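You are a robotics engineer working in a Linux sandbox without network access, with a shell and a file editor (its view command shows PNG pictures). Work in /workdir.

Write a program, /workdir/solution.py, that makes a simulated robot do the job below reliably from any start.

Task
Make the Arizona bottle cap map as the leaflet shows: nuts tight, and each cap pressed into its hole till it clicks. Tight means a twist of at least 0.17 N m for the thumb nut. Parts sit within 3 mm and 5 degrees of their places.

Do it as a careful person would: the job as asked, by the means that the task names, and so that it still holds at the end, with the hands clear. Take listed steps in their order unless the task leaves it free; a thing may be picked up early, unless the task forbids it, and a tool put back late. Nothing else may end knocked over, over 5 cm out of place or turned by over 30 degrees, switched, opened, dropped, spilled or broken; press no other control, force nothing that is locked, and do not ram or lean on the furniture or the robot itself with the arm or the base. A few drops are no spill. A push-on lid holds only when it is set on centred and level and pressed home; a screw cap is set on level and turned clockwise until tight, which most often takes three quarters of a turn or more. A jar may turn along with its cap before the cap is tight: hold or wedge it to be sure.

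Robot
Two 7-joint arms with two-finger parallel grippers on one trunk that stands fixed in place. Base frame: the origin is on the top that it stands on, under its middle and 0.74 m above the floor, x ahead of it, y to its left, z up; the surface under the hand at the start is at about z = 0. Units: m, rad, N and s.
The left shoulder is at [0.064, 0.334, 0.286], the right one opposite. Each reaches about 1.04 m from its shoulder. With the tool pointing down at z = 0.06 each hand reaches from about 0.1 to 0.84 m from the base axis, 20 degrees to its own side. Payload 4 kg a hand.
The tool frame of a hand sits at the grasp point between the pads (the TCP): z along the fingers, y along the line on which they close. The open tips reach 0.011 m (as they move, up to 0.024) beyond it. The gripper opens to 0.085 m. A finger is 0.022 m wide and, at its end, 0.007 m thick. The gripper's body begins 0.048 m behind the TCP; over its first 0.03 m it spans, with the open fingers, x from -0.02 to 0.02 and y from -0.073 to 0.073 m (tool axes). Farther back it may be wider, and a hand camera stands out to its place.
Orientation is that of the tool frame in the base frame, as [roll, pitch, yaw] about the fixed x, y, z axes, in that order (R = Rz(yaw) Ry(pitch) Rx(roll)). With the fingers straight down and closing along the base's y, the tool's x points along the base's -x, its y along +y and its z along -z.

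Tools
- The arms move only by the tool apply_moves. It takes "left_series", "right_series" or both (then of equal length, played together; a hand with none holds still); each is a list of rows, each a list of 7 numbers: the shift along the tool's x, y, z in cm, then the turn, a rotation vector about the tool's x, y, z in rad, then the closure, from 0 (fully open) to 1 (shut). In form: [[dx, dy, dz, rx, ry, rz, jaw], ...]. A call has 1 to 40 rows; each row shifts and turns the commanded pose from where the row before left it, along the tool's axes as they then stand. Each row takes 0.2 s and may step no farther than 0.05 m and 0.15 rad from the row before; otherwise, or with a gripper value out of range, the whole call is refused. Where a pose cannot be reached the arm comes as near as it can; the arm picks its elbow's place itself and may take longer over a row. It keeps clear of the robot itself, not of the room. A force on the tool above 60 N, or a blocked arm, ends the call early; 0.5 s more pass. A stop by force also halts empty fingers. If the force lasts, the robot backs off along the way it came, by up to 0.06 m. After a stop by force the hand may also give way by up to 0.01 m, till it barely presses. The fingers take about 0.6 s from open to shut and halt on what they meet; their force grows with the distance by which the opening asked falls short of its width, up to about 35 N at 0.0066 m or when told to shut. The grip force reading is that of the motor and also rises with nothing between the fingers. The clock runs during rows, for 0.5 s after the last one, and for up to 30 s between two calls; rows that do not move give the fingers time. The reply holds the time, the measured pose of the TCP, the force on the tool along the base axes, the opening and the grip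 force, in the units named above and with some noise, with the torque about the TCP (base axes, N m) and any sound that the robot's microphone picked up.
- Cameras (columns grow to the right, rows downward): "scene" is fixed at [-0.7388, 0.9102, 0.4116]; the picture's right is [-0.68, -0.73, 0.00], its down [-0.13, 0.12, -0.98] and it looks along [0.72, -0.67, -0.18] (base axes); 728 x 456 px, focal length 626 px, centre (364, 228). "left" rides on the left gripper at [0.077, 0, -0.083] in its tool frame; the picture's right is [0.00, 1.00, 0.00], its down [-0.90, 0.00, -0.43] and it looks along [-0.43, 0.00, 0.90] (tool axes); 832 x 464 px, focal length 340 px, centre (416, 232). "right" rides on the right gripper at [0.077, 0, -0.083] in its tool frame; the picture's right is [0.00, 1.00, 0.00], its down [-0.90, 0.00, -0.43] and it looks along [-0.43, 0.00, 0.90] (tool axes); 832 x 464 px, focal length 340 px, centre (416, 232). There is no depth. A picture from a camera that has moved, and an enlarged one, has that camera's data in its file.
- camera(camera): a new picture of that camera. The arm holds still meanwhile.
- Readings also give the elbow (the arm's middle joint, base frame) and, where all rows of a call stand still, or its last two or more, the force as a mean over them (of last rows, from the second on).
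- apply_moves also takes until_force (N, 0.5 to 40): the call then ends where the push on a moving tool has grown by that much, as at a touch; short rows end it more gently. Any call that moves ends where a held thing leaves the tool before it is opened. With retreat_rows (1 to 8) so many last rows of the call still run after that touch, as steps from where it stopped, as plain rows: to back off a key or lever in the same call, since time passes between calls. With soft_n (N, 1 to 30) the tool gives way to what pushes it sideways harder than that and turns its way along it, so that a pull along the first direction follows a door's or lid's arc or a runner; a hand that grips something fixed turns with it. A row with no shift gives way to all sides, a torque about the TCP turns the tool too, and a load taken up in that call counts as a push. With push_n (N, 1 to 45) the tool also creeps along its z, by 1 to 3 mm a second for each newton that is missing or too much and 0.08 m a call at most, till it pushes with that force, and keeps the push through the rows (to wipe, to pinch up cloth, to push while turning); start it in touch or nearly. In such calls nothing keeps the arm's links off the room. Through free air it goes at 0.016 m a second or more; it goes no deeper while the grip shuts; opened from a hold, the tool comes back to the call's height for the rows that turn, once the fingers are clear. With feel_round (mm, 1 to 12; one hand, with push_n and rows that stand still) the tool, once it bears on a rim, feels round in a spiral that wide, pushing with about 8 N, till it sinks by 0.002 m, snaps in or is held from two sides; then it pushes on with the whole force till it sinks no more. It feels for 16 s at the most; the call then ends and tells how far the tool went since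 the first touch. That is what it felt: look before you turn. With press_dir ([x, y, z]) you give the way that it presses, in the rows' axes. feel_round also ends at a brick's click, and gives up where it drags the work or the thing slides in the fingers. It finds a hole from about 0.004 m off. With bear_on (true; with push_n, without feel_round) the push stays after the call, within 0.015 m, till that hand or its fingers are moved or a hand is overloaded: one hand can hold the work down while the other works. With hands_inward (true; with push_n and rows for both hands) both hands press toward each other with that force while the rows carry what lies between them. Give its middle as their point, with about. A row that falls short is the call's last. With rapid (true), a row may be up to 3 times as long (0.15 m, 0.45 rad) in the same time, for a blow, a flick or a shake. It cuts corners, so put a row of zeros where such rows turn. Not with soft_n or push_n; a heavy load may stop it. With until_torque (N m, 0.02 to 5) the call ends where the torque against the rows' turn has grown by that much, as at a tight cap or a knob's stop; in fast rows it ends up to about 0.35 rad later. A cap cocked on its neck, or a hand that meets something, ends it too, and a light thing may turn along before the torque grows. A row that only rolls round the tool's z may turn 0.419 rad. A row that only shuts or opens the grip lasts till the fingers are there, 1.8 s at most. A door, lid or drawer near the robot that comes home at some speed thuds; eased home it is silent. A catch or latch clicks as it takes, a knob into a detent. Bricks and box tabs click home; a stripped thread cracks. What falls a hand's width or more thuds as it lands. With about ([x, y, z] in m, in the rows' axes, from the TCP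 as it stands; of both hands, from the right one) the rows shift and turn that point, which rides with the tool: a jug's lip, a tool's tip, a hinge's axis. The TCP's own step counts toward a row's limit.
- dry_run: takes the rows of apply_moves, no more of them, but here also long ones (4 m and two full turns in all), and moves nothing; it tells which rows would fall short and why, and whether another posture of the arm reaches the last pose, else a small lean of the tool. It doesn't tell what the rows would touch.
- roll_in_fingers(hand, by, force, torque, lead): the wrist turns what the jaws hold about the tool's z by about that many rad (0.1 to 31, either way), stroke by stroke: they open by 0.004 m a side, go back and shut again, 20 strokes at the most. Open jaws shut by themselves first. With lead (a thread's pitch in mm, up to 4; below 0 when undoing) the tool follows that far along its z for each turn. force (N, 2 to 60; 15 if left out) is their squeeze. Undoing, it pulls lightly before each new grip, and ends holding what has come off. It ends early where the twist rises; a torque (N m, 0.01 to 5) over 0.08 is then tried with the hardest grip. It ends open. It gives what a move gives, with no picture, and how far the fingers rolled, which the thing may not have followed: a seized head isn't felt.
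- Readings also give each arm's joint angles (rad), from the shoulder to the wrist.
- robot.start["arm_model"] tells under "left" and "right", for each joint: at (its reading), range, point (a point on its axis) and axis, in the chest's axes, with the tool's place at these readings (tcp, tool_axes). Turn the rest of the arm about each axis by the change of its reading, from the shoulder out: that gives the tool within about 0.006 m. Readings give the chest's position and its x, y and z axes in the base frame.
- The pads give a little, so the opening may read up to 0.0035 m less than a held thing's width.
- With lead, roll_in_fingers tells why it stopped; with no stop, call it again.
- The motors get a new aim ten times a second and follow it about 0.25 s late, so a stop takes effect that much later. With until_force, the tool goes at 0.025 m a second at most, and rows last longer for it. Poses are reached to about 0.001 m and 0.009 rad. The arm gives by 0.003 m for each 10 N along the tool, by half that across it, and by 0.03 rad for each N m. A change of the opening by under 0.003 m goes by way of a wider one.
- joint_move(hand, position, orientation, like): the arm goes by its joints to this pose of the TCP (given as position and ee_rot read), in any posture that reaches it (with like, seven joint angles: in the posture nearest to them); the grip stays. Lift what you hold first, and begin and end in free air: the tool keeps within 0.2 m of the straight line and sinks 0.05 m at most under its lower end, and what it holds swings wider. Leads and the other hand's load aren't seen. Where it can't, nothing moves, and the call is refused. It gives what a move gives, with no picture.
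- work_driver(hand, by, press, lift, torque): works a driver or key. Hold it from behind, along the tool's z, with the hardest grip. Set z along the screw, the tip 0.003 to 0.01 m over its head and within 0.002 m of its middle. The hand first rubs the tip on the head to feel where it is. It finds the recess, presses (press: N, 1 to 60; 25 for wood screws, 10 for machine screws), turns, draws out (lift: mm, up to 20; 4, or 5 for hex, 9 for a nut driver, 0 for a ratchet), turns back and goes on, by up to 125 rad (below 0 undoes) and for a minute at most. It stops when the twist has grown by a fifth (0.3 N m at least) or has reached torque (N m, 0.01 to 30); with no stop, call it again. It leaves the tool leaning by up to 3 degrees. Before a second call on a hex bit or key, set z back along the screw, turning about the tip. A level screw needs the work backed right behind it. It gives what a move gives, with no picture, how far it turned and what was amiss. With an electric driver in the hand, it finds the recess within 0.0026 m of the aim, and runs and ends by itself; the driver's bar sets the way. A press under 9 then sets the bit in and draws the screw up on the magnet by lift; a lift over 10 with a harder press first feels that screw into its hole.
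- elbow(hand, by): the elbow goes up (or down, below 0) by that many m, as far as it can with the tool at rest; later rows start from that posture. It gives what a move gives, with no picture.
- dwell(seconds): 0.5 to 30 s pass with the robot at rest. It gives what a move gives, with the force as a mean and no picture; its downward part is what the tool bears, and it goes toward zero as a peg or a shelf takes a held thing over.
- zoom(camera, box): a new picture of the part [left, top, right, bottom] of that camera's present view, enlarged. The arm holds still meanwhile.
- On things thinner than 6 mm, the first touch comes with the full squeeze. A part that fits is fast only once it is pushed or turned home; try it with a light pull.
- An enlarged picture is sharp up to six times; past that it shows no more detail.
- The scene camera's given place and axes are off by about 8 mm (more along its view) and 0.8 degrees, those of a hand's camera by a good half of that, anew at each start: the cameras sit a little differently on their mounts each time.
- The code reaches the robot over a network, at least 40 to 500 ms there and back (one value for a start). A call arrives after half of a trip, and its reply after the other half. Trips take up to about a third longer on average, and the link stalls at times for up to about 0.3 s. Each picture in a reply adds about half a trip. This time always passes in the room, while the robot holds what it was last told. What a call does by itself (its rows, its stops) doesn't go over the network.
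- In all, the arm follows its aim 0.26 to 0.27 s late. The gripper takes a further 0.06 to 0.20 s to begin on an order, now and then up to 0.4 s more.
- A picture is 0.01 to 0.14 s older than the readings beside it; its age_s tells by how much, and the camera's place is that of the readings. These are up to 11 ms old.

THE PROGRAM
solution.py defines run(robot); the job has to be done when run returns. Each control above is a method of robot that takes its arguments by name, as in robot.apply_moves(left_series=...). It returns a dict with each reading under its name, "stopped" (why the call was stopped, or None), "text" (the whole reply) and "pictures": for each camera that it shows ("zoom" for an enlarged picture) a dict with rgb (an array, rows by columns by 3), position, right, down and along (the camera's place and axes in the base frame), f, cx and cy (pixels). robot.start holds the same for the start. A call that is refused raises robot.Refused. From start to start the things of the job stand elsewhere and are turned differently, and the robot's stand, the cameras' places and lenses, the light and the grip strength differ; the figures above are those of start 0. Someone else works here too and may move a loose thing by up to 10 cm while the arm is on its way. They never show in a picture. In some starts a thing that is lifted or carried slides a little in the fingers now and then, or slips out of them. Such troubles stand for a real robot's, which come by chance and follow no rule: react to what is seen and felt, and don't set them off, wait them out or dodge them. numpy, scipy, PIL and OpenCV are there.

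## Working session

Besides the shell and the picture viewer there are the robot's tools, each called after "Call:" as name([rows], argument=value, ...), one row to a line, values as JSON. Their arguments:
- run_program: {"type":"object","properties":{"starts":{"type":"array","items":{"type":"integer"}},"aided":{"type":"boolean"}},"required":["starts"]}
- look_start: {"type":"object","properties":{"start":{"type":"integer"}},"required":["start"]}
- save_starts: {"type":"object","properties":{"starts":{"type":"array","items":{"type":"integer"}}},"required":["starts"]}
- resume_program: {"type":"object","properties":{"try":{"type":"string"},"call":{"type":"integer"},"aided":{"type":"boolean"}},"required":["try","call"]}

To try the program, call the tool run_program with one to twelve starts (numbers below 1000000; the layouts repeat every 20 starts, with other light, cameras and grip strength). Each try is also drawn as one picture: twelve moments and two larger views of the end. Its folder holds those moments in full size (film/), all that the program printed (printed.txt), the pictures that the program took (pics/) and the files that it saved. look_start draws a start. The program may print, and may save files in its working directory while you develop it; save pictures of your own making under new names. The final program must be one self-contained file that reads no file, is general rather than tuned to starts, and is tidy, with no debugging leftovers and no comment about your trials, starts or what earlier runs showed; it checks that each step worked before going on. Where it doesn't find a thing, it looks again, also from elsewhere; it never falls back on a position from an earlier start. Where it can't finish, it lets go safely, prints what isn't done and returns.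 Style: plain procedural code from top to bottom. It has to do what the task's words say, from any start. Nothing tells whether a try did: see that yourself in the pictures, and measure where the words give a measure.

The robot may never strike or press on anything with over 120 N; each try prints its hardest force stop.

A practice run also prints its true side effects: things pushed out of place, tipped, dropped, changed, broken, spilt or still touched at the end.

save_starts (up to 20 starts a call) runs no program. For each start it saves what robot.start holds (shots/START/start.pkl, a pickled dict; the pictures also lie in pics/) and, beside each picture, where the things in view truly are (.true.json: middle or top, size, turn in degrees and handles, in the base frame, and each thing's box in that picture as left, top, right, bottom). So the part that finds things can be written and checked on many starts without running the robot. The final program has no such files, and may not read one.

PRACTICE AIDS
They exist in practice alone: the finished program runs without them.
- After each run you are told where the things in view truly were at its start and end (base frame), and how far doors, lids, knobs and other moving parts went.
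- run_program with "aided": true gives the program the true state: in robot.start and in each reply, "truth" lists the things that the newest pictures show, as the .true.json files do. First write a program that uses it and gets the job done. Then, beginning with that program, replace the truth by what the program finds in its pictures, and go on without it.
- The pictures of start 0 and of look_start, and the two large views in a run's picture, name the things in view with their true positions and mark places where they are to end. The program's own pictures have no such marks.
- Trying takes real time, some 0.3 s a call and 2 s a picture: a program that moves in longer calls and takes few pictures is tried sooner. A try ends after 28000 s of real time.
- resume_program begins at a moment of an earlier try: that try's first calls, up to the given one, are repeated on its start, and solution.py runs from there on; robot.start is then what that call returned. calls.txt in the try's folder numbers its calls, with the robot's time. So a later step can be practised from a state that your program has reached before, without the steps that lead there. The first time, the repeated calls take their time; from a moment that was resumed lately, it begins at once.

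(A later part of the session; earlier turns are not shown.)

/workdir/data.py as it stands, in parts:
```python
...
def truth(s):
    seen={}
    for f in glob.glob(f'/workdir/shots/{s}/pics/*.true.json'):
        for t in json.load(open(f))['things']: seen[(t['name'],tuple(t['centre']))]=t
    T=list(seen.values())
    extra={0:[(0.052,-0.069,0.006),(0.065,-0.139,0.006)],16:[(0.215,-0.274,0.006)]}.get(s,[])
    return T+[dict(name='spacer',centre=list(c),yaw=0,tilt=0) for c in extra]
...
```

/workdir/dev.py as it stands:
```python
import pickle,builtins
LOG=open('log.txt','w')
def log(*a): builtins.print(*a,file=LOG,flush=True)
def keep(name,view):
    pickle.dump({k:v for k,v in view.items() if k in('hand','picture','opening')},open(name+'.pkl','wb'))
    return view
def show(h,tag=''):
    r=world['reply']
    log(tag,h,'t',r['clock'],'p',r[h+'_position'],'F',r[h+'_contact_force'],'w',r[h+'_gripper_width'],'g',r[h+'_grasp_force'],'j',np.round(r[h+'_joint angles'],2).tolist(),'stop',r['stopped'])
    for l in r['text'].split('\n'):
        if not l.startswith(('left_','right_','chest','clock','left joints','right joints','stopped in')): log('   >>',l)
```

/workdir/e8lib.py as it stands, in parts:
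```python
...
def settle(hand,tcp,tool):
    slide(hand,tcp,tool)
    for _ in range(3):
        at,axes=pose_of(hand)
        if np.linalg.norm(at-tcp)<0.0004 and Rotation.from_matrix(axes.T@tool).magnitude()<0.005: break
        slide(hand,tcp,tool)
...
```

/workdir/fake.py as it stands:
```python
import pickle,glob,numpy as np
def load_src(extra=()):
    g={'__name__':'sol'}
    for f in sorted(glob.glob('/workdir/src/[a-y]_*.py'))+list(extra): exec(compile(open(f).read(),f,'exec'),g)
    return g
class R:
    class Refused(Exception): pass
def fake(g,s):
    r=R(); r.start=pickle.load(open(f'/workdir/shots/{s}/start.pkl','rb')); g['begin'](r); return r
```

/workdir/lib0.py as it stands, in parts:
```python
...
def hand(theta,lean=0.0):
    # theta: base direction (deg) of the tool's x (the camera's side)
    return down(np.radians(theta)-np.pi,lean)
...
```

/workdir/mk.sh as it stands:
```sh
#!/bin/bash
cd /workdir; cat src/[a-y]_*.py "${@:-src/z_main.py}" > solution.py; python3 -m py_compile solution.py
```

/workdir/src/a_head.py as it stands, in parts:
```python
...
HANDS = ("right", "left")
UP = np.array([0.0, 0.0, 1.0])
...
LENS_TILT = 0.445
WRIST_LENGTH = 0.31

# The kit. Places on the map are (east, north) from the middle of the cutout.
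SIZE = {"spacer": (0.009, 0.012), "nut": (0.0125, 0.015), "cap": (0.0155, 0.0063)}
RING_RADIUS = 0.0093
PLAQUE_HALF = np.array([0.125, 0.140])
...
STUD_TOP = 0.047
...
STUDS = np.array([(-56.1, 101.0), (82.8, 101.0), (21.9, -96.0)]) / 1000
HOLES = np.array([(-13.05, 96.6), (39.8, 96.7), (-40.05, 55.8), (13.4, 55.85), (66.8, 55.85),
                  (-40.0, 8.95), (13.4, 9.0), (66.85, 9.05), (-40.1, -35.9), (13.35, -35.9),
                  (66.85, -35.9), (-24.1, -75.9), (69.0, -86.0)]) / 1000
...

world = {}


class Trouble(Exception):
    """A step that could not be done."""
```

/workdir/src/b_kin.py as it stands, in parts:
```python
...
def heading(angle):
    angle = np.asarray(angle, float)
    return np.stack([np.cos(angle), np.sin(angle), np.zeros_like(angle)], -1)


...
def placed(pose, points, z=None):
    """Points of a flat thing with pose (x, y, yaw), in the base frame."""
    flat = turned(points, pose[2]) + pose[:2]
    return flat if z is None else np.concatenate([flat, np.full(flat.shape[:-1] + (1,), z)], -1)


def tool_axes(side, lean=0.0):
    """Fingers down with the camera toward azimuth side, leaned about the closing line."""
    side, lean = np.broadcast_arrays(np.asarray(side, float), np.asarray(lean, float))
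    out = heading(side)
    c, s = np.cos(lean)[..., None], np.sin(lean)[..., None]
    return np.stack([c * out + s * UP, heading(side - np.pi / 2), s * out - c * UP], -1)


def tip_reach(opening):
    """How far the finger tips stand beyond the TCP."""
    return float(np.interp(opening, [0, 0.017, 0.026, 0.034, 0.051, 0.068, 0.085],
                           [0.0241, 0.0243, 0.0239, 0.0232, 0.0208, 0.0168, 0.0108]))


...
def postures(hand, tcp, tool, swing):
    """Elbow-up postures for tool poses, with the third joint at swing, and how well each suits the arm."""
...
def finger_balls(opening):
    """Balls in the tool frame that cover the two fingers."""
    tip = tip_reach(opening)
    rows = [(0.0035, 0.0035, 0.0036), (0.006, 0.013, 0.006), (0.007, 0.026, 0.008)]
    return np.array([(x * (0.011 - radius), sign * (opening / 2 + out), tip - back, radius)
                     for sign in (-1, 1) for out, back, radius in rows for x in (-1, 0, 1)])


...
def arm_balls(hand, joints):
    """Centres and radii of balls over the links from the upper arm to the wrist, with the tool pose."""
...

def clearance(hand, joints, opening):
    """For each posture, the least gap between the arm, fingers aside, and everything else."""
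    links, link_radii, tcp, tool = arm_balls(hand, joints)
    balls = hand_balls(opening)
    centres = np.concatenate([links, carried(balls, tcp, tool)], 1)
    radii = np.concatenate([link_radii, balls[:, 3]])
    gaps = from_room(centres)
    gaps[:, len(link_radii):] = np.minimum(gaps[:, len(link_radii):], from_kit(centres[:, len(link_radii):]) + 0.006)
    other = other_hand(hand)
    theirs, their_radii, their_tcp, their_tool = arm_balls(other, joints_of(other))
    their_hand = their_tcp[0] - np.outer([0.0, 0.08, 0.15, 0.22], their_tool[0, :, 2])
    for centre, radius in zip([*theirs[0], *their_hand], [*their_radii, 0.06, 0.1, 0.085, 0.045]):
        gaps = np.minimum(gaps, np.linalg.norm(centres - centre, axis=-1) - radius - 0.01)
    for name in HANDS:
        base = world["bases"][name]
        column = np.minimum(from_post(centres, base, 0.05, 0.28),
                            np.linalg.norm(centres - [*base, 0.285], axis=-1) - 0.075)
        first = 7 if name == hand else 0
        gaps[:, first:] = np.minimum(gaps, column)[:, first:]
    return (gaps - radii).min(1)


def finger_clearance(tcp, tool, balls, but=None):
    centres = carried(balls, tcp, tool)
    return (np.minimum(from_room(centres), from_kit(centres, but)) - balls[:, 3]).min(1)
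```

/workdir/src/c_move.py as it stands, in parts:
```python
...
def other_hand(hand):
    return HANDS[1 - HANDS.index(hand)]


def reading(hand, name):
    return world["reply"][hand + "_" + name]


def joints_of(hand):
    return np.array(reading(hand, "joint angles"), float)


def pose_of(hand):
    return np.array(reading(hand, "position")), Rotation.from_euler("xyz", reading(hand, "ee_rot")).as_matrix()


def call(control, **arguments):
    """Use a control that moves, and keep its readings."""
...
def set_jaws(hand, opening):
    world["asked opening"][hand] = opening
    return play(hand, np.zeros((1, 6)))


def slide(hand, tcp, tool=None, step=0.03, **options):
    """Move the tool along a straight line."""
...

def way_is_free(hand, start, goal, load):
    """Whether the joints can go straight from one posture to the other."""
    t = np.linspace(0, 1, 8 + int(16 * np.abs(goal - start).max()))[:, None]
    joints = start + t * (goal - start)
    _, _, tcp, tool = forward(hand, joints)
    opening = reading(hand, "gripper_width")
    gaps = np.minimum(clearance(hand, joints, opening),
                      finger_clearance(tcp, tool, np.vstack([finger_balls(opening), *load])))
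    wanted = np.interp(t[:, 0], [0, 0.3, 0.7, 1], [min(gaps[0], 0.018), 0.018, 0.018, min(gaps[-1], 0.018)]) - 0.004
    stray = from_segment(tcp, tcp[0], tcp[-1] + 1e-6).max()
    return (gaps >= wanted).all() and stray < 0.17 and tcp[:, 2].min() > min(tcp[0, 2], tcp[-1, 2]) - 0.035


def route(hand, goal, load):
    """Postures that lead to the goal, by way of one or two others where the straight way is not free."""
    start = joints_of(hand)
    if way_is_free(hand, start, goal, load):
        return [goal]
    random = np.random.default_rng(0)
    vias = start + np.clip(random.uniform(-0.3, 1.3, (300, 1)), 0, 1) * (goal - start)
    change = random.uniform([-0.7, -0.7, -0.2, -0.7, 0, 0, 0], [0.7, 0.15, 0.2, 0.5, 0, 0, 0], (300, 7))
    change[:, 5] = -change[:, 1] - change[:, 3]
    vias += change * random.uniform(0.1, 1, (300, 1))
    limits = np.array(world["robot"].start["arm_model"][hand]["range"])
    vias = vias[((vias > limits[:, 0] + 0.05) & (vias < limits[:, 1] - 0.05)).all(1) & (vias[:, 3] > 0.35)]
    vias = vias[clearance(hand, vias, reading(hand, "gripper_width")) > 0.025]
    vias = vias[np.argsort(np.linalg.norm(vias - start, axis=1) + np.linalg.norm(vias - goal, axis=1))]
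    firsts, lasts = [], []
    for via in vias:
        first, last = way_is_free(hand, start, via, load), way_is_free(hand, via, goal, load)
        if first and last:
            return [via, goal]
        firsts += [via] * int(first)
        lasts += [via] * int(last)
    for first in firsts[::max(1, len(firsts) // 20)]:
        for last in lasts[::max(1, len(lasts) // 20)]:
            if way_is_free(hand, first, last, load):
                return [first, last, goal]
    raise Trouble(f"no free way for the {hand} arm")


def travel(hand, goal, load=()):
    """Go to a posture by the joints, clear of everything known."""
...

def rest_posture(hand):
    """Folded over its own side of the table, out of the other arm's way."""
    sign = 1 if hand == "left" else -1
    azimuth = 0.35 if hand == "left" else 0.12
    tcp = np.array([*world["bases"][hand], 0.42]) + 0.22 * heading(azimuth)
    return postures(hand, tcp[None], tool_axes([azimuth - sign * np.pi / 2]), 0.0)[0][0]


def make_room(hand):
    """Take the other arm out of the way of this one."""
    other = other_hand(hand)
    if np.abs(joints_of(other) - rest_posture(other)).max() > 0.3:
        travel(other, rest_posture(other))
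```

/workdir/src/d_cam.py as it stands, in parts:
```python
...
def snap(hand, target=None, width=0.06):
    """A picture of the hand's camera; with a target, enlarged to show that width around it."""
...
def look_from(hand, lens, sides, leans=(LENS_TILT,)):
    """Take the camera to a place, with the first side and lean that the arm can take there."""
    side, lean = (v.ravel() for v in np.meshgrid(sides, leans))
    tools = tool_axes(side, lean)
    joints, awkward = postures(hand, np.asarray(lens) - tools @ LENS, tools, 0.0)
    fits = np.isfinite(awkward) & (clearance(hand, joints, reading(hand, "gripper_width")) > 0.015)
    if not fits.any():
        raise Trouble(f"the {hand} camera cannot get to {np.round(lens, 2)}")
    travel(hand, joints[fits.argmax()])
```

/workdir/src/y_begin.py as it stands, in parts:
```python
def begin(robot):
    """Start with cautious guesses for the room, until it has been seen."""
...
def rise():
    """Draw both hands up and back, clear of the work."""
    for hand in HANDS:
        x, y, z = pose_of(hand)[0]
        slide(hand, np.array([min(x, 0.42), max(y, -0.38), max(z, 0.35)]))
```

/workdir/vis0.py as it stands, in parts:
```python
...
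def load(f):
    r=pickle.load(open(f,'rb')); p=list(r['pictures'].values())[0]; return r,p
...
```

```bash
cd /workdir && python3 - <<'E'
import re
p='src/a_head.py';s=open(p).read()
s=s.replace('WRIST_LENGTH = 0.31\n','WRIST_LENGTH = 0.31\nREST = {"right": np.array([0.0, -0.6, 0.0, 1.45, 0.0, 1.8, 1.57]),\n        "left": np.array([-0.25, -0.6, 0.0, 1.45, 0.0, 1.8, 1.57])}\n')
open(p,'w').write(s)
p='src/b_kin.py';s=open(p).read()
s=s.replace('def clearance(hand, joints, opening):','def clearance(hand, joints, opening, other_joints):')
s=s.replace('''    other = other_hand(hand)
    theirs, their_radii, their_tcp, their_tool = arm_balls(other, joints_of(other))''','''    theirs, their_radii, their_tcp, their_tool = arm_balls(other_hand(hand), other_joints)''')
open(p,'w').write(s)
p='src/c_move.py';s=open(p).read()
s=s.replace('clearance(hand, joints, opening),','clearance(hand, joints, opening, joints_of(other_hand(hand))),')
s=s.replace('clearance(hand, vias, reading(hand, "gripper_width"))','clearance(hand, vias, reading(hand, "gripper_width"), joints_of(other_hand(hand)))')
i=s.index('def rest_posture');j=s.index('def make_room')
s=s[:i]+s[j:]
s=s.replace('rest_posture(other)','REST[other]')
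s=s.replace('''def way_is_free''','''def settle(hand, tcp, tool):
    """Slide to a pose, and correct what the arm leaves over."""
    for _ in range(4):
        if slide(hand, tcp, tool)["stopped"]:
            raise Trouble(f"the {hand} hand met something")
        at, axes = pose_of(hand)
        if np.linalg.norm(at - tcp) < 0.0004 and Rotation.from_matrix(axes.T @ tool).magnitude() < 0.005:
            return


def way_is_free''')
open(p,'w').write(s)
p='src/d_cam.py';s=open(p).read()
s=s.replace('clearance(hand, joints, reading(hand, "gripper_width"))','clearance(hand, joints, reading(hand, "gripper_width"), REST[other_hand(hand)])')
open(p,'w').write(s)
E
cat > src/k_plan.py <<'E'
# ---------------------------------------------------------------- planning grips

def rate(hand, tcp, tool, opening, closed, but=None, hover=HOVER):
    """The cost of working at each tool pose, coming down from above, and the posture to come from."""
    cost = np.full(len(tcp), np.inf)
    above = np.zeros((len(tcp), 7))
    balls = np.vstack([finger_balls(width) for width in (opening, (opening + closed) / 2, closed)])
    fingers = np.minimum(finger_clearance(tcp, tool, balls, but), finger_clearance(tcp + hover * UP, tool, balls, but))
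    for swing in (0.0, 0.5, -0.5):
        tried = np.flatnonzero((fingers > 0.0005) & (cost > 0.8))
        if not len(tried):
            break
        total, gaps = 0, np.inf
        for height in (0, hover):
            joints, awkward = postures(hand, tcp[tried] + height * UP, tool[tried], swing)
            gaps = np.minimum(gaps, clearance(hand, joints, opening, REST[other_hand(hand)]))
            total = total + awkward / 2
        total = np.where(gaps > 0.004, total + 50 * np.maximum(0, 0.025 - gaps), np.inf)
        better = total < cost[tried]
        cost[tried[better]], above[tried[better]] = total[better], joints[better]
    return cost + 400 * np.maximum(0, 0.002 - fingers), above


def cheapest(hand, tcp, tool, opening, closed, extra=0.0, but=None, hover=HOVER):
    """The best of several tool poses for one hand."""
    cost, above = rate(hand, tcp, tool, opening, closed, but, hover)
    cost = cost + extra + 0.06 * np.abs(above - joints_of(hand)).max(1)
    i = cost.argmin()
    return {"cost": cost[i], "hand": hand, "tcp": tcp[i], "tool": tool[i], "above": above[i],
            "opening": opening, "index": i}


def grips(part, leans):
    """Tool poses that take a part across its round side, with their leans."""
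    radius, height = SIZE[part["kind"]]
    axis = part["axis"]
    sides = SIDES if abs(axis[2]) > 0.97 else np.arctan2(axis[1], axis[0]) + np.array([0, np.pi])
    side, lean = (v.ravel() for v in np.meshgrid(sides, leans))
    tool = tool_axes(side, lean)
    inset = np.interp(np.abs(lean), [0, 0.17, 0.45, 0.8, 1.05], [0.011, 0.010, 0.005, 0, -0.004])
    corner = part["centre"] - GRIP_DEPTH[part["kind"]] * UP - (np.sign(lean) * inset)[:, None] * heading(side)
    tips = corner + 0.011 * np.sign(lean)[:, None] * tool[:, :, 0]
    return tips - tip_reach(2 * radius) * tool[:, :, 2], tool, lean


def plan_grip(hand, part, leans=(0.0,)):
    width = 2 * SIZE[part["kind"]][0]
    tcp, tool, lean = grips(part, leans)
    return cheapest(hand, tcp, tool, width + 0.012, width, 0.8 * np.abs(lean), part)


def plan_put(hand, kind, centre):
    """How to hold a part from straight above at a place."""
    width = 2 * SIZE[kind][0]
    tcp, tool, _ = grips({"kind": kind, "centre": centre, "axis": UP}, (0.0,))
    return cheapest(hand, tcp, tool, width + 0.008, width)


E
python3 - <<'E'
p='/workdir/src/a_head.py';s=open(p).read()
s=s.replace('\nworld = {}','''
# How the parts are handled.
HOVER = 0.06
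SIDES = np.arange(24) * np.pi / 12
LEANS = np.radians([0, -8, 8, -15, 15, -22, 22, -30, 30, 40, 50, 60])
GRIP_DEPTH = {"spacer": 0.0035, "nut": 0.003, "cap": 0.0005}

world = {}''')
open(p,'w').write(s)
E
cat > t4.py <<'E'
from data import *
import time
g=load_src()
def setup(s):
    fake(g,s);T=truth(s);w=g['world']
    wc=[t for t in T if 'white' in t['name']][0]['centre'];dx,dy=wc[0]-0.301,wc[1]+0.081
    w.update({"back wall":0.685+dx,"side wall":-0.525+dy,"leaflet":(np.array([0.483+dx,0.073+dy,0]),0.215)})
    pl=[t for t in T if 'plaque' in t['name']][0];cu=[t for t in T if 'cutout' in t['name']][0]
    P=np.array([*pl['centre'][:2],np.radians(pl['yaw'])]);C=np.array([*cu['centre'][:2],np.radians(cu['yaw'])])
    w["blocks"]={"plaque":(P,g['PLAQUE_HALF'],0.02),"tray":(np.array([0.333+dx,-0.205+dy,0]),np.array([0.123,0.15]),0.01),"cutout":(C,np.array([0.101,0.12]),0.044)}
    w["posts"]={"pegs":[(np.array([0.237+dx+0.064*i,-0.081+dy-0.062*j]),0.002,0.018) for i in range(4) for j in range(5)]}
    for t in T:
        if t['name'] in('spacer','thumb nut'):
            tl=np.radians(t['tilt']);ax=np.cos(tl)*g['UP']+np.sin(tl)*g['heading'](np.radians(t['yaw']+90))
            c=np.array(t['centre'],float)
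            if t['tilt']==0 and 'nut' in t['name']: c[2]-=0.0005
            w['loose'].append(dict(kind=t['name'].split()[-1],centre=c,axis=ax))
    for i in range(3):
        for j in range(5):
            if not(i==0 and j>2): w['loose'].append(dict(kind='cap',centre=np.array([0.301+dx+0.064*i,-0.081+dy-0.062*j,0.0213]),axis=g['UP']))
    return P,C
if __name__=='__main__':
  for s in range(20):
    P,C=setup(s);o=[];t0=time.time()
    for p in g['world']['loose']:
        c=[g['plan_grip'](h,p)['cost'] for h in g['HANDS']]
        if min(c)>1.2:
            pl=min((g['plan_grip'](h,p,g['LEANS']) for h in g['HANDS']),key=lambda x:x['cost'])
            o.append(f"{p['kind']}({p['centre'][0]:.2f},{p['centre'][1]:.2f}) {min(c):.1f}->{pl['hand'][0]}{pl['cost']:.1f}/{np.degrees(np.arcsin(pl['tool'][2,0])):.0f}")
    print(s,f'{time.time()-t0:.0f}s',' '.join(o))
E
python3 t4.py
```

```text
0 2s nut(0.46,-0.20) inf->rinf/0 spacer(0.05,-0.07) inf->l0.9/-22
1 3s spacer(0.28,-0.46) 1.9->l0.6/30 nut(0.15,-0.27) inf->l0.4/-15 nut(0.18,-0.33) inf->l0.4/-8
2 3s nut(0.26,-0.37) inf->l0.3/-8 nut(0.55,-0.20) inf->r1.0/-22
3 2s 
4 2s nut(0.50,-0.14) inf->rinf/0
5 3s spacer(0.26,-0.40) inf->l0.4/15 spacer(0.59,-0.18) inf->r0.7/-30
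6 3s spacer(0.22,-0.45) inf->l0.5/22 spacer(0.64,-0.29) inf->r0.5/-22
7 3s spacer(0.30,-0.50) 1.3->r0.5/22 spacer(0.18,-0.40) inf->l0.6/22
8 2s nut(0.14,-0.23) inf->l0.4/-8
9 3s spacer(0.17,-0.31) inf->l0.5/-15 nut(0.19,-0.36) 1.3->l0.5/-15 nut(0.11,-0.04) inf->r0.7/-22
10 2s spacer(0.03,-0.24) inf->l0.7/-22 spacer(0.58,-0.15) inf->rinf/0
11 2s spacer(0.54,-0.15) inf->l1.3/-22
12 3s spacer(0.16,-0.33) inf->l0.8/-15 nut(0.14,-0.25) inf->l0.5/-15
13 2s spacer(0.53,-0.17) inf->r0.6/-30
14 2s 
15 3s spacer(0.17,-0.38) inf->l0.6/30 spacer(0.25,-0.46) inf->r0.6/-22
16 2s 
17 2s spacer(0.24,-0.37) inf->r0.6/-30
18 3s spacer(0.12,-0.02) inf->l0.5/-22 nut(0.30,-0.40) inf->r0.4/-15
19 3s spacer(0.24,-0.38) inf->l0.3/15 spacer(0.13,-0.27) inf->l0.7/-30
```

```bash
cd /workdir && cat > e8lib.py <<'E'
STUD5=np.array([(0.4323,0.1693),(0.4305,0.0303),(0.2345,0.0938)])
def setup5(robot):
    begin(robot)
    world.update({"back wall":0.685,"side wall":-0.525,"leaflet":(np.array([0.483,0.073,0]),0.215)})
    world["blocks"]={"plaque":(np.array([0.325,0.113,np.radians(-91)]),PLAQUE_HALF,0.02),"tray":(np.array([0.333,-0.205,0]),np.array([0.123,0.15]),0.01),"cutout":(np.array([0.329,0.378,np.radians(-85)]),np.array([0.101,0.12]),0.044)}
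    world["posts"]={"pegs":[(np.array([0.237+0.064*i,-0.081-0.062*j]),0.002,0.018) for i in range(4) for j in range(5)]}
def held(h,name):
    at,T=pose_of(h); keep(name,snap(h,at+0.02*T[:,2],0.06)); pickle.dump((at,T),open(name+'.pose','wb'))
def P(kind,x,y,z): return dict(kind=kind,centre=np.array([x,y,z]),axis=UP)
def pick(part,to,leans=(0.0,)):
    pl=min((plan_grip(h,part,leans) for h in HANDS),key=lambda p:p['cost']+plan_put(p['hand'],part['kind'],to)['cost'])
    assert pl['cost']<9
    h,tcp,T=pl['hand'],pl['tcp'],pl['tool']
    make_room(h); set_jaws(h,pl['opening']); travel(h,pl['above']); settle(h,tcp+0.02*UP,T); settle(h,tcp,T); show(h,'down')
    set_jaws(h,0); show(h,'shut'); at,T=pose_of(h)
    slide(h,tcp+0.06*UP,T); show(h,'lifted')
    return h,T.T@(part['centre']-at),np.arcsin(T[2,0])
def carry(h,grip,lean,to):
    T=tool_axes(SIDES,lean); pl=cheapest(h,to-T@grip,T,0.04,0.03); assert pl['cost']<9
    travel(h,pl['above']); return pl['tcp'],pl['tool']
def cutout():
    h='left'; make_room(h)
    pose=np.array([0.329,0.378,np.radians(-85)])
    mid=HOLES[[5,6]].mean(0)
    tcp=placed(pose,mid,0.044+tip_reach(0.045))
    T=tool_axes([pose[2]+np.pi/2,pose[2]-np.pi/2]); pl=cheapest(h,np.tile(tcp+0.005*UP,(2,1)),T,0.045,0.04); T=pl['tool']; log(pl)
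    set_jaws(h,0.044); travel(h,pl['above']); settle(h,tcp+0.005*UP,T); held(h,'cu0')
    slide(h,tcp-0.0062*UP,T,step=0.001,until_force=3); show(h,'in')
    set_jaws(h,0.040); show(h,'40')
    slide(h,tcp-0.011*UP,T,step=0.001,until_force=3); show(h,'in2')
    set_jaws(h,0); show(h,'shut'); held(h,'cu1')
    slide(h,tcp+0.04*UP,T,step=0.01); show(h,'up'); keep('cu2',snap(h)); pickle.dump(pose_of(h),open('cu2.pose','wb'))
    s=least_squares(lambda p:(placed(p,STUDS)-STUD5).ravel(),[0.33,0.11,-1.57]); log('map pose',s.x,s.fun)
    T2=Rotation.from_rotvec(UP*(s.x[2]-pose[2])).as_matrix()@T
    tcp=placed(s.x,mid,STUD_TOP+0.006-0.011+tip_reach(0.04))
    slide(h,tcp+0.04*UP,T2); settle(h,tcp+0.004*UP,T2); show(h,'over'); keep('cu3',snap(h)); pickle.dump(pose_of(h),open('cu3.pose','wb'))
    slide(h,tcp-0.02*UP,T2,step=0.001,until_force=6); show(h,'down'); log('want z',tcp[2]-0.015)
    set_jaws(h,0.043); show(h,'open'); slide(h,pose_of(h)[0]+0.10*UP,step=0.02); show(h,'off'); keep('cu4',snap(h))
E
cat > e8.py <<'E'
def run(robot):
    setup5(robot); rise()
    for k,(part,st) in enumerate([(P('spacer',0.313,-0.27,0.016),1),(P('spacer',0.586,-0.182,0.006),2),(P('spacer',0.262,-0.401,0.006),0)]):
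        to=np.array([*STUD5[st],STUD_TOP+0.006])
        h,grip,lean=pick(part,to,LEANS)
        top,T=carry(h,grip,lean,to)
        held(h,'sp%d'%k)
        settle(h,top+0.004*UP,T); show(h,'over'); held(h,'spo%d'%k)
        slide(h,top-0.031*UP,T,step=0.002,until_force=5); show(h,'on'); log('bottom',(pose_of(h)[0]+T@grip)[2]-0.006)
        set_jaws(h,0.03); slide(h,pose_of(h)[0]+0.08*UP); held(h,'spd%d'%k)
    cutout()
E
./mk.sh dev.py e8lib.py e8.py
```

```text
(no output)
```

Call:
run_program(starts=[5], aided=true)

```text
start 5: the program crashed; ended at 109 s after 65 calls; force stops 0; side effects: none; picture: runs/013_start5/film.png
truly, at the start (base frame, m): map plaque middle [0.325, 0.113, 0.024], turned -91.0 degrees; plywood state cutout middle [0.329, 0.378, 0.041], turned -85.0 degrees; spacer middle [0.262, -0.401, 0.006], turned -81.0 degrees; spacer middle [0.313, -0.27, 0.016], turned 101.0 degrees; spacer middle [0.586, -0.182, 0.006], turned -130.0 degrees; thumb nut middle [0.253, -0.132, 0.018], turned 137.0 degrees; thumb nut middle [0.153, -0.101, 0.008], turned -142.0 degrees; thumb nut middle [0.522, -0.298, 0.008], turned 142.0 degrees; yellow bottle cap middle [0.429, -0.143, 0.021], turned 0.0 degrees; yellow bottle cap middle [0.365, -0.329, 0.021], turned 0.0 degrees; red bottle cap middle [0.429, -0.081, 0.021], turned 0.0 degrees; yellow bottle cap middle [0.429, -0.205, 0.021], turned 0.0 degrees; red bottle cap middle [0.301, -0.205, 0.021], turned 0.0 degrees; red bottle cap middle [0.365, -0.205, 0.021], turned 0.0 degrees; white bottle cap middle [0.301, -0.081, 0.021], turned 0.0 degrees; red bottle cap middle [0.365, -0.267, 0.021], turned 0.0 degrees
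truly, at the end (base frame, m): map plaque middle [0.325, 0.113, 0.024], turned -91.0 degrees; plywood state cutout middle [0.329, 0.378, 0.041], turned -85.0 degrees; spacer middle [0.45, 0.136, 0.026], turned -124.0 degrees; spacer middle [0.429, 0.031, 0.026], turned 161.0 degrees; spacer middle [0.233, 0.094, 0.026], turned 38.0 degrees; thumb nut middle [0.253, -0.132, 0.018], turned 137.0 degrees; thumb nut middle [0.153, -0.101, 0.008], turned -142.0 degrees; thumb nut middle [0.522, -0.298, 0.008], turned 142.0 degrees; yellow bottle cap middle [0.429, -0.143, 0.021], turned 0.0 degrees; yellow bottle cap middle [0.365, -0.329, 0.021], turned 0.0 degrees; red bottle cap middle [0.429, -0.081, 0.021], turned 0.0 degrees; yellow bottle cap middle [0.429, -0.205, 0.021], turned 0.0 degrees; red bottle cap middle [0.301, -0.205, 0.021], turned 0.0 degrees; red bottle cap middle [0.365, -0.205, 0.021], turned 0.0 degrees; white bottle cap middle [0.301, -0.081, 0.021], turned 0.0 degrees; red bottle cap middle [0.365, -0.267, 0.021], turned 0.0 degrees
Traceback (most recent call last):
  File "solution.py", line 560, in run
    top,T=carry(h,grip,lean,to)
          ~~~~~^^^^^^^^^^^^^^^^
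  File "solution.py", line 536, in carry
    travel(h,pl['above']); return pl['tcp'],pl['tool']
    ~~~~~~^^^^^^^^^^^^^^^
  File "solution.py", line 365, in travel
    raise Trouble(f"the {hand} arm was stopped on its way: {reply['stopped']}")
<run_path>.Trouble: the left arm was stopped on its way: stopped (left hand): the held thing left the tool; the commanded pose is now the measured one
```

```bash
cd /workdir && d=$(ls -d runs/* | tail -1); cut -c1-200 $d/log.txt | sed 's/ j \[.*\] stop/ stop/'; tail -3 $d/calls.txt
```

```text
down left t 20.3 p [0.3126, -0.2693, 0.0361] F [-0.1, 0.5, 0.4] w 0.0297 g 0.1 stop None
shut left t 21.6 p [0.3126, -0.2693, 0.0362] F [-0.6, -0.1, 0.7] w 0.0181 g 21.0 stop None
lifted left t 22.9 p [0.3129, -0.2694, 0.096] F [0.1, 0.0, -0.8] w 0.0181 g 20.7 stop None
over left t 30.0 p [0.429, 0.0302, 0.077] F [0.1, -0.4, -0.3] w 0.0181 g 21.3 stop None
on left t 34.8 p [0.4293, 0.0306, 0.0462] F [0.3, -1.1, 0.7] w 0.0181 g 20.4 stop stopped in row 18 (left hand): the force on the tool changed by as much as
bottom 0.019999835069426597
down right t 59.4 p [0.5871, -0.1889, 0.0288] F [0.7, -0.1, -1.2] w 0.0301 g 0.1 stop None
shut right t 60.7 p [0.5868, -0.1888, 0.0284] F [1.2, 0.1, 0.1] w 0.0177 g 21.1 stop None
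lifted right t 62.0 p [0.5853, -0.1885, 0.09] F [-0.1, 0.3, 0.1] w 0.0177 g 20.8 stop None
over right t 72.2 p [0.2378, 0.0993, 0.0797] F [0.6, -0.8, -0.2] w 0.0171 g 21.0 stop None
on right t 77.0 p [0.2368, 0.1006, 0.0483] F [-0.2, 0.2, 1.0] w 0.0166 g 20.9 stop stopped in row 18 (right hand): the force on the tool changed by as m
bottom 0.01990257786624696
down left t 99.9 p [0.2612, -0.3975, 0.0274] F [0.0, 0.0, 0.5] w 0.0301 g 0.0 stop None
shut left t 101.2 p [0.2612, -0.3976, 0.0277] F [-0.2, -0.7, -1.3] w 0.0181 g 20.9 stop None
lifted left t 102.5 p [0.2603, -0.3969, 0.0888] F [-0.3, 0.0, -0.5] w 0.0181 g 21.2 stop None
63 101.2 s apply_moves
64 102.5 s apply_moves
65 108.4 s joint_move
```

```bash
cd /workdir && cat > e8.py <<'E'
def run(robot):
    log(robot.start.keys()); log(robot.start['text'])
    setup5(robot); h='left'
    set_jaws(h,0.03)
    for k,(part,st) in enumerate([(P('spacer',0.450,0.136,0.026),0)]):
        to=np.array([*STUD5[st],STUD_TOP+0.006])
        world['posts']['studs']=[(s,0.003,0.047) for s in STUD5]
        h,grip,lean=pick(part,to,LEANS)
        world['posts']['studs']=[]
        top,T=carry(h,grip,lean,to)
        held(h,'sp%d'%k)
        settle(h,top+0.004*UP,T); show(h,'over'); held(h,'spo%d'%k)
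        slide(h,top-0.031*UP,T,step=0.002,until_force=5); show(h,'on'); log('bottom',(pose_of(h)[0]+T@grip)[2]-0.006)
        set_jaws(h,0.03); slide(h,pose_of(h)[0]+0.08*UP); held(h,'spd%d'%k)
    cutout()
E
cat >> e8lib.py <<'E'
def resumed(robot):
    if 'arm_model' not in robot.start or 'left' not in robot.start.get('pictures',{}):
        st=dict(ST0); st.update({k:v for k,v in robot.start.items() if k!='pictures'}); robot.start=st
E
python3 - <<'E'
import pickle,numpy as np
st=pickle.load(open('/workdir/shots/5/start.pkl','rb'))
d={'arm_model':st['arm_model'],'chest position':st['chest position']}
s='ST0=%r\nST0["pictures"]={h:dict(rgb=np.zeros((464,832,3)),f=f,cx=416.,cy=232.) for h,f in %r}\n'%(d,[(h,st['pictures'][h]['f']) for h in('left','right')])
open('/workdir/st5.py','w').write(s); print(s[-200:])
E
sed -i 's/    setup5(robot); h=/    resumed(robot); setup5(robot); h=/' e8.py; ./mk.sh dev.py st5.py e8lib.py e8.py
```

```text
 -0.0002], [0.0009, -0.0002, -1.0]]}}, 'chest position': [-0.0, 0.0004, 0.2858]}
ST0["pictures"]={h:dict(rgb=np.zeros((464,832,3)),f=f,cx=416.,cy=232.) for h,f in [('left', 339.5), ('right', 339.5)]}
```

Call:
resume_program(try="013_start5", call=65, aided=true)

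```text
start 5: the program ran to its end; ended at 169 s after 46 calls; force stops 0; side effects: none; picture: runs/014_start5/film.png
truly, at the start (base frame, m): map plaque middle [0.325, 0.113, 0.024], turned -91.0 degrees; plywood state cutout middle [0.329, 0.378, 0.041], turned -85.0 degrees; spacer middle [0.262, -0.401, 0.006], turned -81.0 degrees; spacer middle [0.313, -0.27, 0.016], turned 101.0 degrees; spacer middle [0.586, -0.182, 0.006], turned -130.0 degrees; thumb nut middle [0.253, -0.132, 0.018], turned 137.0 degrees; thumb nut middle [0.153, -0.101, 0.008], turned -142.0 degrees; thumb nut middle [0.522, -0.298, 0.008], turned 142.0 degrees; yellow bottle cap middle [0.429, -0.143, 0.021], turned 0.0 degrees; yellow bottle cap middle [0.365, -0.329, 0.021], turned 0.0 degrees; red bottle cap middle [0.429, -0.081, 0.021], turned 0.0 degrees; yellow bottle cap middle [0.429, -0.205, 0.021], turned 0.0 degrees; red bottle cap middle [0.301, -0.205, 0.021], turned 0.0 degrees; red bottle cap middle [0.365, -0.205, 0.021], turned 0.0 degrees; white bottle cap middle [0.301, -0.081, 0.021], turned 0.0 degrees; red bottle cap middle [0.365, -0.267, 0.021], turned 0.0 degrees
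truly, at the end (base frame, m): map plaque middle [0.325, 0.113, 0.024], turned -91.0 degrees; plywood state cutout middle [0.33, 0.115, 0.035], turned -91.0 degrees; thumb nut middle [0.253, -0.132, 0.018], turned 137.0 degrees; thumb nut middle [0.153, -0.101, 0.008], turned -142.0 degrees; thumb nut middle [0.522, -0.298, 0.008], turned 142.0 degrees; yellow bottle cap middle [0.429, -0.143, 0.021], turned 0.0 degrees; yellow bottle cap middle [0.365, -0.329, 0.021], turned 0.0 degrees; red bottle cap middle [0.429, -0.081, 0.021], turned 0.0 degrees; yellow bottle cap middle [0.429, -0.205, 0.021], turned 0.0 degrees; red bottle cap middle [0.301, -0.205, 0.021], turned 0.0 degrees; red bottle cap middle [0.365, -0.205, 0.021], turned 0.0 degrees; white bottle cap middle [0.301, -0.081, 0.021], turned 0.0 degrees; red bottle cap middle [0.365, -0.267, 0.021], turned 0.0 degrees; blue bottle cap middle [0.365, -0.143, 0.021], turned 0.0 degrees; blue bottle cap middle [0.429, -0.329, 0.021], turned 0.0 degrees; blue bottle cap middle [0.429, -0.267, 0.021], turned 0.0 degrees
```

```bash
cd /workdir && cat > lg.sh <<'E'
#!/bin/bash
d=${1:-$(ls -d /workdir/runs/* | tail -1)}; echo $d; cut -c1-${W:-220} $d/log.txt | sed 's/ j \[.*\] stop/ stop/'; tail -1 $d/calls.txt
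E
chmod +x lg.sh; ./lg.sh
```

```text
/workdir/runs/014_start5
dict_keys(['stopped', 'text', 'clock', 'left_position', 'left_ee_rot', 'left_contact_force', 'left_moment', 'left_gripper_width', 'left_grasp_force', 'left_joint angles', 'left_elbow', 'right_position', 'right_ee_rot', '
clock: 108.4
left_position: [0.4324, 0.1733, 0.1349]
left_ee_rot: [-3.138, -0.259, -1.569]
left_contact_force: [-0.2, 0.5, -0.5]
left_moment: [-0.05, 0.01, 0.0]
left_gripper_width: 0.0002
left_grasp_force: 16.9
left_joint angles: [0.171, 0.421, -0.042, 1.998, -0.37, 0.698, 1.642]
left_elbow: [0.2303, 0.306, 0.67]
right_position: [0.2049, -0.3284, 0.5678]
right_ee_rot: [2.653, -0.002, 1.569]
right_contact_force: [0.1, -0.2, 0.4]
right_moment: [0.02, 0.06, -0.02]
right_gripper_width: 0.0299
right_grasp_force: 0.1
right_joint angles: [0.038, -0.597, 0.0, 1.447, 0.019, 1.803, 1.538]
right_elbow: [-0.1786, -0.343, 0.6321]
chest position: [-0.0, 0.0004, 0.2858]
chest axes: [[1.0, 0.0, 0.0], [0.0, 1.0, 0.0], [0.0, 0.0, 1.0]]
stopped (left hand): the held thing left the tool; the commanded pose is now the measured one
down left t 122.3 p [0.4501, 0.1359, 0.0467] F [0.5, -1.0, 0.5] w 0.0299 g 0.1 stop None
shut left t 123.5 p [0.45, 0.136, 0.0468] F [-0.4, 0.1, 0.1] w 0.0175 g 20.9 stop None
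lifted left t 124.6 p [0.4498, 0.1365, 0.1074] F [-0.3, 0.3, -0.2] w 0.0175 g 20.6 stop None
over left t 129.9 p [0.4323, 0.1684, 0.0775] F [0.3, -0.2, 0.3] w 0.0175 g 21.1 stop None
on left t 134.5 p [0.4326, 0.1689, 0.0467] F [0.8, 0.5, 0.3] w 0.0175 g 21.1 stop stopped in row 18 (left hand): the force on the tool changed by as much as was asked; the com
bottom 0.019900134233780765
{'cost': np.float64(0.3258252464037405), 'hand': 'left', 'tcp': array([0.33678168, 0.39203161, 0.07064706]), 'tool': array([[ 0.9961947 ,  0.08715574,  0.        ],
       [ 0.08715574, -0.9961947 ,  0.        ],
       [ 0.        ,  0.        , -1.        ]]), 'above': array([-2.23495403e-01,  2.37908164e-01,  0.00000000e+00,  2.27686848e+00,
        4.99314365e-05,  6.26897725e-01,  1.36296202e-01]), 'opening': 0.045, 'index': np.int64(0)}
in left t 148.3 p [0.3371, 0.392, 0.0592] F [-0.9, 0.2, -0.5] w 0.0435 g 0.0 stop None
40 left t 149.7 p [0.3372, 0.392, 0.0593] F [0.5, -0.8, 0.8] w 0.0397 g 0.0 stop None
in2 left t 151.4 p [0.3367, 0.3927, 0.0553] F [0.4, -1.5, -0.1] w 0.0397 g 0.0 stop None
shut left t 152.7 p [0.3364, 0.3926, 0.0553] F [-1.0, -0.3, -0.1] w 0.0362 g 20.7 stop None
up left t 154.8 p [0.3364, 0.391, 0.1059] F [0.0, 0.6, -0.2] w 0.0362 g 20.3 stop None
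map pose [ 0.3306456   0.11445518 -1.58371755] [ 6.20299126e-05 -5.45053541e-05  6.73222432e-05  5.70897145e-05
 -1.29352159e-04 -2.58435902e-06]
over left t 160.8 p [0.3397, 0.1275, 0.0684] F [0.5, 0.8, -1.4] w 0.0362 g 20.7 stop None
down left t 166.3 p [0.3394, 0.1281, 0.0493] F [-0.4, 0.2, -0.3] w 0.0362 g 20.7 stop stopped in row 23 (left hand): the force on the tool changed by as much as was asked; th
want z 0.049352941176470586
open left t 167.4 p [0.3393, 0.1279, 0.0493] F [0.1, 0.7, 1.0] w 0.0428 g 0.1 stop None
off left t 169.1 p [0.3388, 0.1276, 0.1498] F [-0.4, 0.5, 0.0] w 0.0428 g 0.1 stop None
111 169.3 s camera
```

```bash
cd /workdir
cat > e8.py <<'E'
MAP=np.array([0.3306456,0.11445518,-1.58371755])
def run(robot):
    r0=dict(robot.start); log([k for k in r0])
    robot.start=dict(ST0,**{k:v for k,v in r0.items() if k!='pictures'})
    setup5(robot); world['blocks']['cutout']=(MAP,np.array([0.101,0.12]),0.038)
    world['asked opening'].update(left=0.043,right=0.03)
    call('dwell',seconds=0.5)
    for k,(part,st) in enumerate([(P('nut',0.253,-0.132,0.0175),0),(P('nut',0.153,-0.101,0.0075),2)]):
        to=np.array([*STUD5[st],STUD_TOP+0.0075])
        h,grip,lean=pick(part,to)
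        top,T=carry(h,grip,lean,to)
        held(h,'nu%d'%k)
        settle(h,top+0.004*UP,T); show(h,'over'); held(h,'nuo%d'%k)
        slide(h,top-0.012*UP,T,step=0.001,until_force=4); show(h,'on'); log('bottom',(pose_of(h)[0]+T@grip)[2]-0.0075)
        for i in range(3):
            call('roll_in_fingers',hand=h,by=[31,12][k],lead=1.0,torque=0.25,force=15); show(h,'roll'); log('M',reading(h,'moment'),'bottom',(pose_of(h)[0]+T@grip)[2]-0.0075)
            held(h,'nur%d%d'%(k,i))
        world['asked opening'][h]=0.04
        set_jaws(h,0.04); slide(h,pose_of(h)[0]+0.06*UP); held(h,'nud%d'%k)
E
./mk.sh dev.py st5.py e8lib.py e8.py
```

```text
(no output)
```

Call:
resume_program(try="014_start5", call=111, aided=true)

```text
start 5: the program crashed; ended at 182 s after 12 calls; force stops 0; side effects: none; picture: runs/015_start5/film.png
truly, at the start (base frame, m): map plaque middle [0.325, 0.113, 0.024], turned -91.0 degrees; plywood state cutout middle [0.329, 0.378, 0.041], turned -85.0 degrees; spacer middle [0.262, -0.401, 0.006], turned -81.0 degrees; spacer middle [0.313, -0.27, 0.016], turned 101.0 degrees; spacer middle [0.586, -0.182, 0.006], turned -130.0 degrees; thumb nut middle [0.253, -0.132, 0.018], turned 137.0 degrees; thumb nut middle [0.153, -0.101, 0.008], turned -142.0 degrees; thumb nut middle [0.522, -0.298, 0.008], turned 142.0 degrees; yellow bottle cap middle [0.429, -0.143, 0.021], turned 0.0 degrees; yellow bottle cap middle [0.365, -0.329, 0.021], turned 0.0 degrees; red bottle cap middle [0.429, -0.081, 0.021], turned 0.0 degrees; yellow bottle cap middle [0.429, -0.205, 0.021], turned 0.0 degrees; red bottle cap middle [0.301, -0.205, 0.021], turned 0.0 degrees; red bottle cap middle [0.365, -0.205, 0.021], turned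 0.0 degrees; white bottle cap middle [0.301, -0.081, 0.021], turned 0.0 degrees; red bottle cap middle [0.365, -0.267, 0.021], turned 0.0 degrees
truly, at the end (base frame, m): map plaque middle [0.325, 0.113, 0.024], turned -91.0 degrees; plywood state cutout middle [0.33, 0.114, 0.035], turned -91.0 degrees; thumb nut middle [0.369, -0.037, 0.008], turned -171.0 degrees; thumb nut middle [0.153, -0.101, 0.008], turned -142.0 degrees; thumb nut middle [0.522, -0.298, 0.008], turned 142.0 degrees; yellow bottle cap middle [0.429, -0.143, 0.021], turned 0.0 degrees; yellow bottle cap middle [0.365, -0.329, 0.021], turned 0.0 degrees; red bottle cap middle [0.429, -0.081, 0.021], turned 0.0 degrees; yellow bottle cap middle [0.429, -0.205, 0.021], turned 0.0 degrees; red bottle cap middle [0.301, -0.205, 0.021], turned 0.0 degrees; red bottle cap middle [0.365, -0.205, 0.021], turned 0.0 degrees; white bottle cap middle [0.301, -0.081, 0.021], turned 0.0 degrees; red bottle cap middle [0.365, -0.267, 0.021], turned 0.0 degrees; blue bottle cap middle [0.365, -0.143, 0.021], turned 0.0 degrees; blue bottle cap middle [0.429, -0.329, 0.021], turned 0.0 degrees; blue bottle cap middle [0.429, -0.267, 0.021], turned 0.0 degrees
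Traceback (most recent call last):
  File "solution.py", line 570, in run
    top,T=carry(h,grip,lean,to)
          ~~~~~^^^^^^^^^^^^^^^^
  File "solution.py", line 538, in carry
    travel(h,pl['above']); return pl['tcp'],pl['tool']
    ~~~~~~^^^^^^^^^^^^^^^
  File "solution.py", line 365, in travel
    raise Trouble(f"the {hand} arm was stopped on its way: {reply['stopped']}")
<run_path>.Trouble: the left arm was stopped on its way: stopped (left hand): the held thing left the tool; the commanded pose is now the measured one
```

```bash
cd /workdir && W=420 ./lg.sh
```

```text
/workdir/runs/015_start5
['stopped', 'text', 'clock', 'left_position', 'left_ee_rot', 'left_contact_force', 'left_moment', 'left_gripper_width', 'left_grasp_force', 'left_joint angles', 'left_elbow', 'right_position', 'right_ee_rot', 'right_contact_force', 'right_moment', 'right_gripper_width', 'right_grasp_force', 'right_joint angles', 'right_elbow', 'chest position', 'chest axes', 'taken', 'truth', 'pictures', 'arm_model']
down left t 177.1 p [0.2529, -0.1322, 0.0385] F [-0.3, -0.4, 0.5] w 0.037 g 0.1 stop None
shut left t 178.2 p [0.2529, -0.1321, 0.0385] F [0.4, -0.1, 0.5] w 0.0248 g 20.9 stop None
lifted left t 179.2 p [0.2539, -0.1313, 0.0982] F [0.5, 0.5, -0.7] w 0.0248 g 21.0 stop None
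123 182.1 s joint_move
```

```bash
cd /workdir && sed -i "s/P('nut',0.253,-0.132,0.0175)/P('nut',0.369,-0.037,0.0075)/; s/; log(\[k for k in r0\])//" e8.py && ./mk.sh dev.py st5.py e8lib.py e8.py
```

```text
(no output)
```

Call:
resume_program(try="015_start5", call=123, aided=true)

```text
start 5: the program ran to its end; ended at 400 s after 58 calls; force stops 0; side effects: none; picture: runs/016_start5/film.png
truly, at the start (base frame, m): map plaque middle [0.325, 0.113, 0.024], turned -91.0 degrees; plywood state cutout middle [0.329, 0.378, 0.041], turned -85.0 degrees; spacer middle [0.262, -0.401, 0.006], turned -81.0 degrees; spacer middle [0.313, -0.27, 0.016], turned 101.0 degrees; spacer middle [0.586, -0.182, 0.006], turned -130.0 degrees; thumb nut middle [0.253, -0.132, 0.018], turned 137.0 degrees; thumb nut middle [0.153, -0.101, 0.008], turned -142.0 degrees; thumb nut middle [0.522, -0.298, 0.008], turned 142.0 degrees; yellow bottle cap middle [0.429, -0.143, 0.021], turned 0.0 degrees; yellow bottle cap middle [0.365, -0.329, 0.021], turned 0.0 degrees; red bottle cap middle [0.429, -0.081, 0.021], turned 0.0 degrees; yellow bottle cap middle [0.429, -0.205, 0.021], turned 0.0 degrees; red bottle cap middle [0.301, -0.205, 0.021], turned 0.0 degrees; red bottle cap middle [0.365, -0.205, 0.021], turned 0.0 degrees; white bottle cap middle [0.301, -0.081, 0.021], turned 0.0 degrees; red bottle cap middle [0.365, -0.267, 0.021], turned 0.0 degrees
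truly, at the end (base frame, m): map plaque middle [0.324, 0.114, 0.024], turned -91.0 degrees; plywood state cutout middle [0.329, 0.115, 0.035], turned -91.0 degrees; thumb nut middle [0.257, -0.152, 0.018], turned 142.0 degrees; thumb nut middle [0.232, 0.095, 0.047], turned -37.0 degrees; thumb nut middle [0.522, -0.298, 0.008], turned 142.0 degrees; yellow bottle cap middle [0.429, -0.143, 0.021], turned 0.0 degrees; yellow bottle cap middle [0.365, -0.329, 0.021], turned 0.0 degrees; red bottle cap middle [0.429, -0.081, 0.021], turned 0.0 degrees; yellow bottle cap middle [0.429, -0.205, 0.021], turned 0.0 degrees; red bottle cap middle [0.301, -0.205, 0.021], turned 0.0 degrees; red bottle cap middle [0.365, -0.205, 0.021], turned 0.0 degrees; white bottle cap middle [0.301, -0.081, 0.021], turned 0.0 degrees; red bottle cap middle [0.365, -0.267, 0.021], turned 0.0 degrees; blue bottle cap middle [0.365, -0.143, 0.021], turned 0.0 degrees; blue bottle cap middle [0.429, -0.329, 0.021], turned 0.0 degrees; blue bottle cap middle [0.429, -0.267, 0.021], turned 0.0 degrees
```

```bash
cd /workdir && W=420 ./lg.sh
```

```text
/workdir/runs/016_start5
down left t 194.7 p [0.3682, -0.0372, 0.0288] F [0.1, 0.8, 0.1] w 0.0367 g 0.1 stop None
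shut left t 196.0 p [0.3688, -0.0372, 0.0288] F [0.6, -0.8, 0.4] w 0.0002 g 16.8 stop None
lifted left t 197.1 p [0.3685, -0.0369, 0.0886] F [-0.3, -0.1, 0.0] w 0.0002 g 16.9 stop None
over left t 203.3 p [0.4321, 0.1688, 0.0793] F [-0.4, 0.7, 0.8] w 0.0002 g 17.0 stop None
on left t 206.8 p [0.4324, 0.1686, 0.0708] F [0.8, 0.3, 0.8] w 0.0002 g 12.0 stop stopped in row 13 (left hand): the force on the tool changed by as much as was asked; the commanded pose now lies on the row's line, as far along as the tool got
bottom 0.04200085325733371
roll left t 208.9 p [0.4324, 0.1685, 0.0708] F [-0.5, 0.3, -0.3] w 0.0002 g 16.7 stop the jaws are shut, and hold nothing
   >> fingers rolled: 0.0
   >> strokes: 0
   >> stopped: the jaws are shut, and hold nothing
M [0.01, 0.01, 0.02] bottom 0.04200085325733371
roll left t 211.4 p [0.4324, 0.1685, 0.0708] F [0.5, 0.5, 0.8] w 0.0002 g 17.5 stop the jaws are shut, and hold nothing
   >> fingers rolled: 0.0
   >> strokes: 0
   >> stopped: the jaws are shut, and hold nothing
M [0.01, -0.01, 0.01] bottom 0.04200085325733371
roll left t 213.9 p [0.4324, 0.1685, 0.0708] F [0.4, 0.3, -0.1] w 0.0002 g 17.5 stop the jaws are shut, and hold nothing
   >> fingers rolled: 0.0
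   >> strokes: 0
   >> stopped: the jaws are shut, and hold nothing
M [0.0, 0.0, 0.0] bottom 0.04200085325733371
down left t 229.8 p [0.153, -0.1008, 0.0283] F [0.2, -0.4, 0.2] w 0.0367 g 0.0 stop None
shut left t 231.0 p [0.1533, -0.1009, 0.0274] F [0.0, -0.4, -0.3] w 0.0248 g 20.8 stop None
lifted left t 232.3 p [0.153, -0.1003, 0.0897] F [0.1, 0.8, -1.0] w 0.0248 g 21.0 stop None
over left t 238.7 p [0.2337, 0.0939, 0.0784] F [-0.1, -0.4, -0.7] w 0.0248 g 21.0 stop None
on left t 241.2 p [0.2337, 0.0941, 0.0709] F [-0.8, -0.8, -3.3] w 0.0248 g 20.8 stop stopped in row 8 (left hand): the force on the tool changed by as much as was asked; the commanded pose now lies on the row's line, as far along as the tool got
bottom 0.04350148033326722
roll left t 289.9 p [0.2335, 0.0935, 0.0722] F [-0.2, -1.0, -0.8] w 0.0376 g 0.0 stop None
   >> fingers rolled: 12.008
   >> strokes: 5
M [-0.01, 0.0, -0.03] bottom 0.04480148033326722
roll left t 339.1 p [0.2336, 0.0939, 0.0703] F [0.6, -0.1, -0.1] w 0.0376 g 0.0 stop None
   >> fingers rolled: 12.008
   >> strokes: 5
M [0.0, 0.01, -0.03] bottom 0.04290148033326722
roll left t 397.2 p [0.2315, 0.0955, 0.0687] F [-0.9, 0.8, 0.3] w 0.0376 g 0.1 stop None
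   >> fingers rolled: 12.008
   >> strokes: 5
M [-0.01, -0.03, 0.0] bottom 0.041301480333267214
181 400.2 s zoom
```

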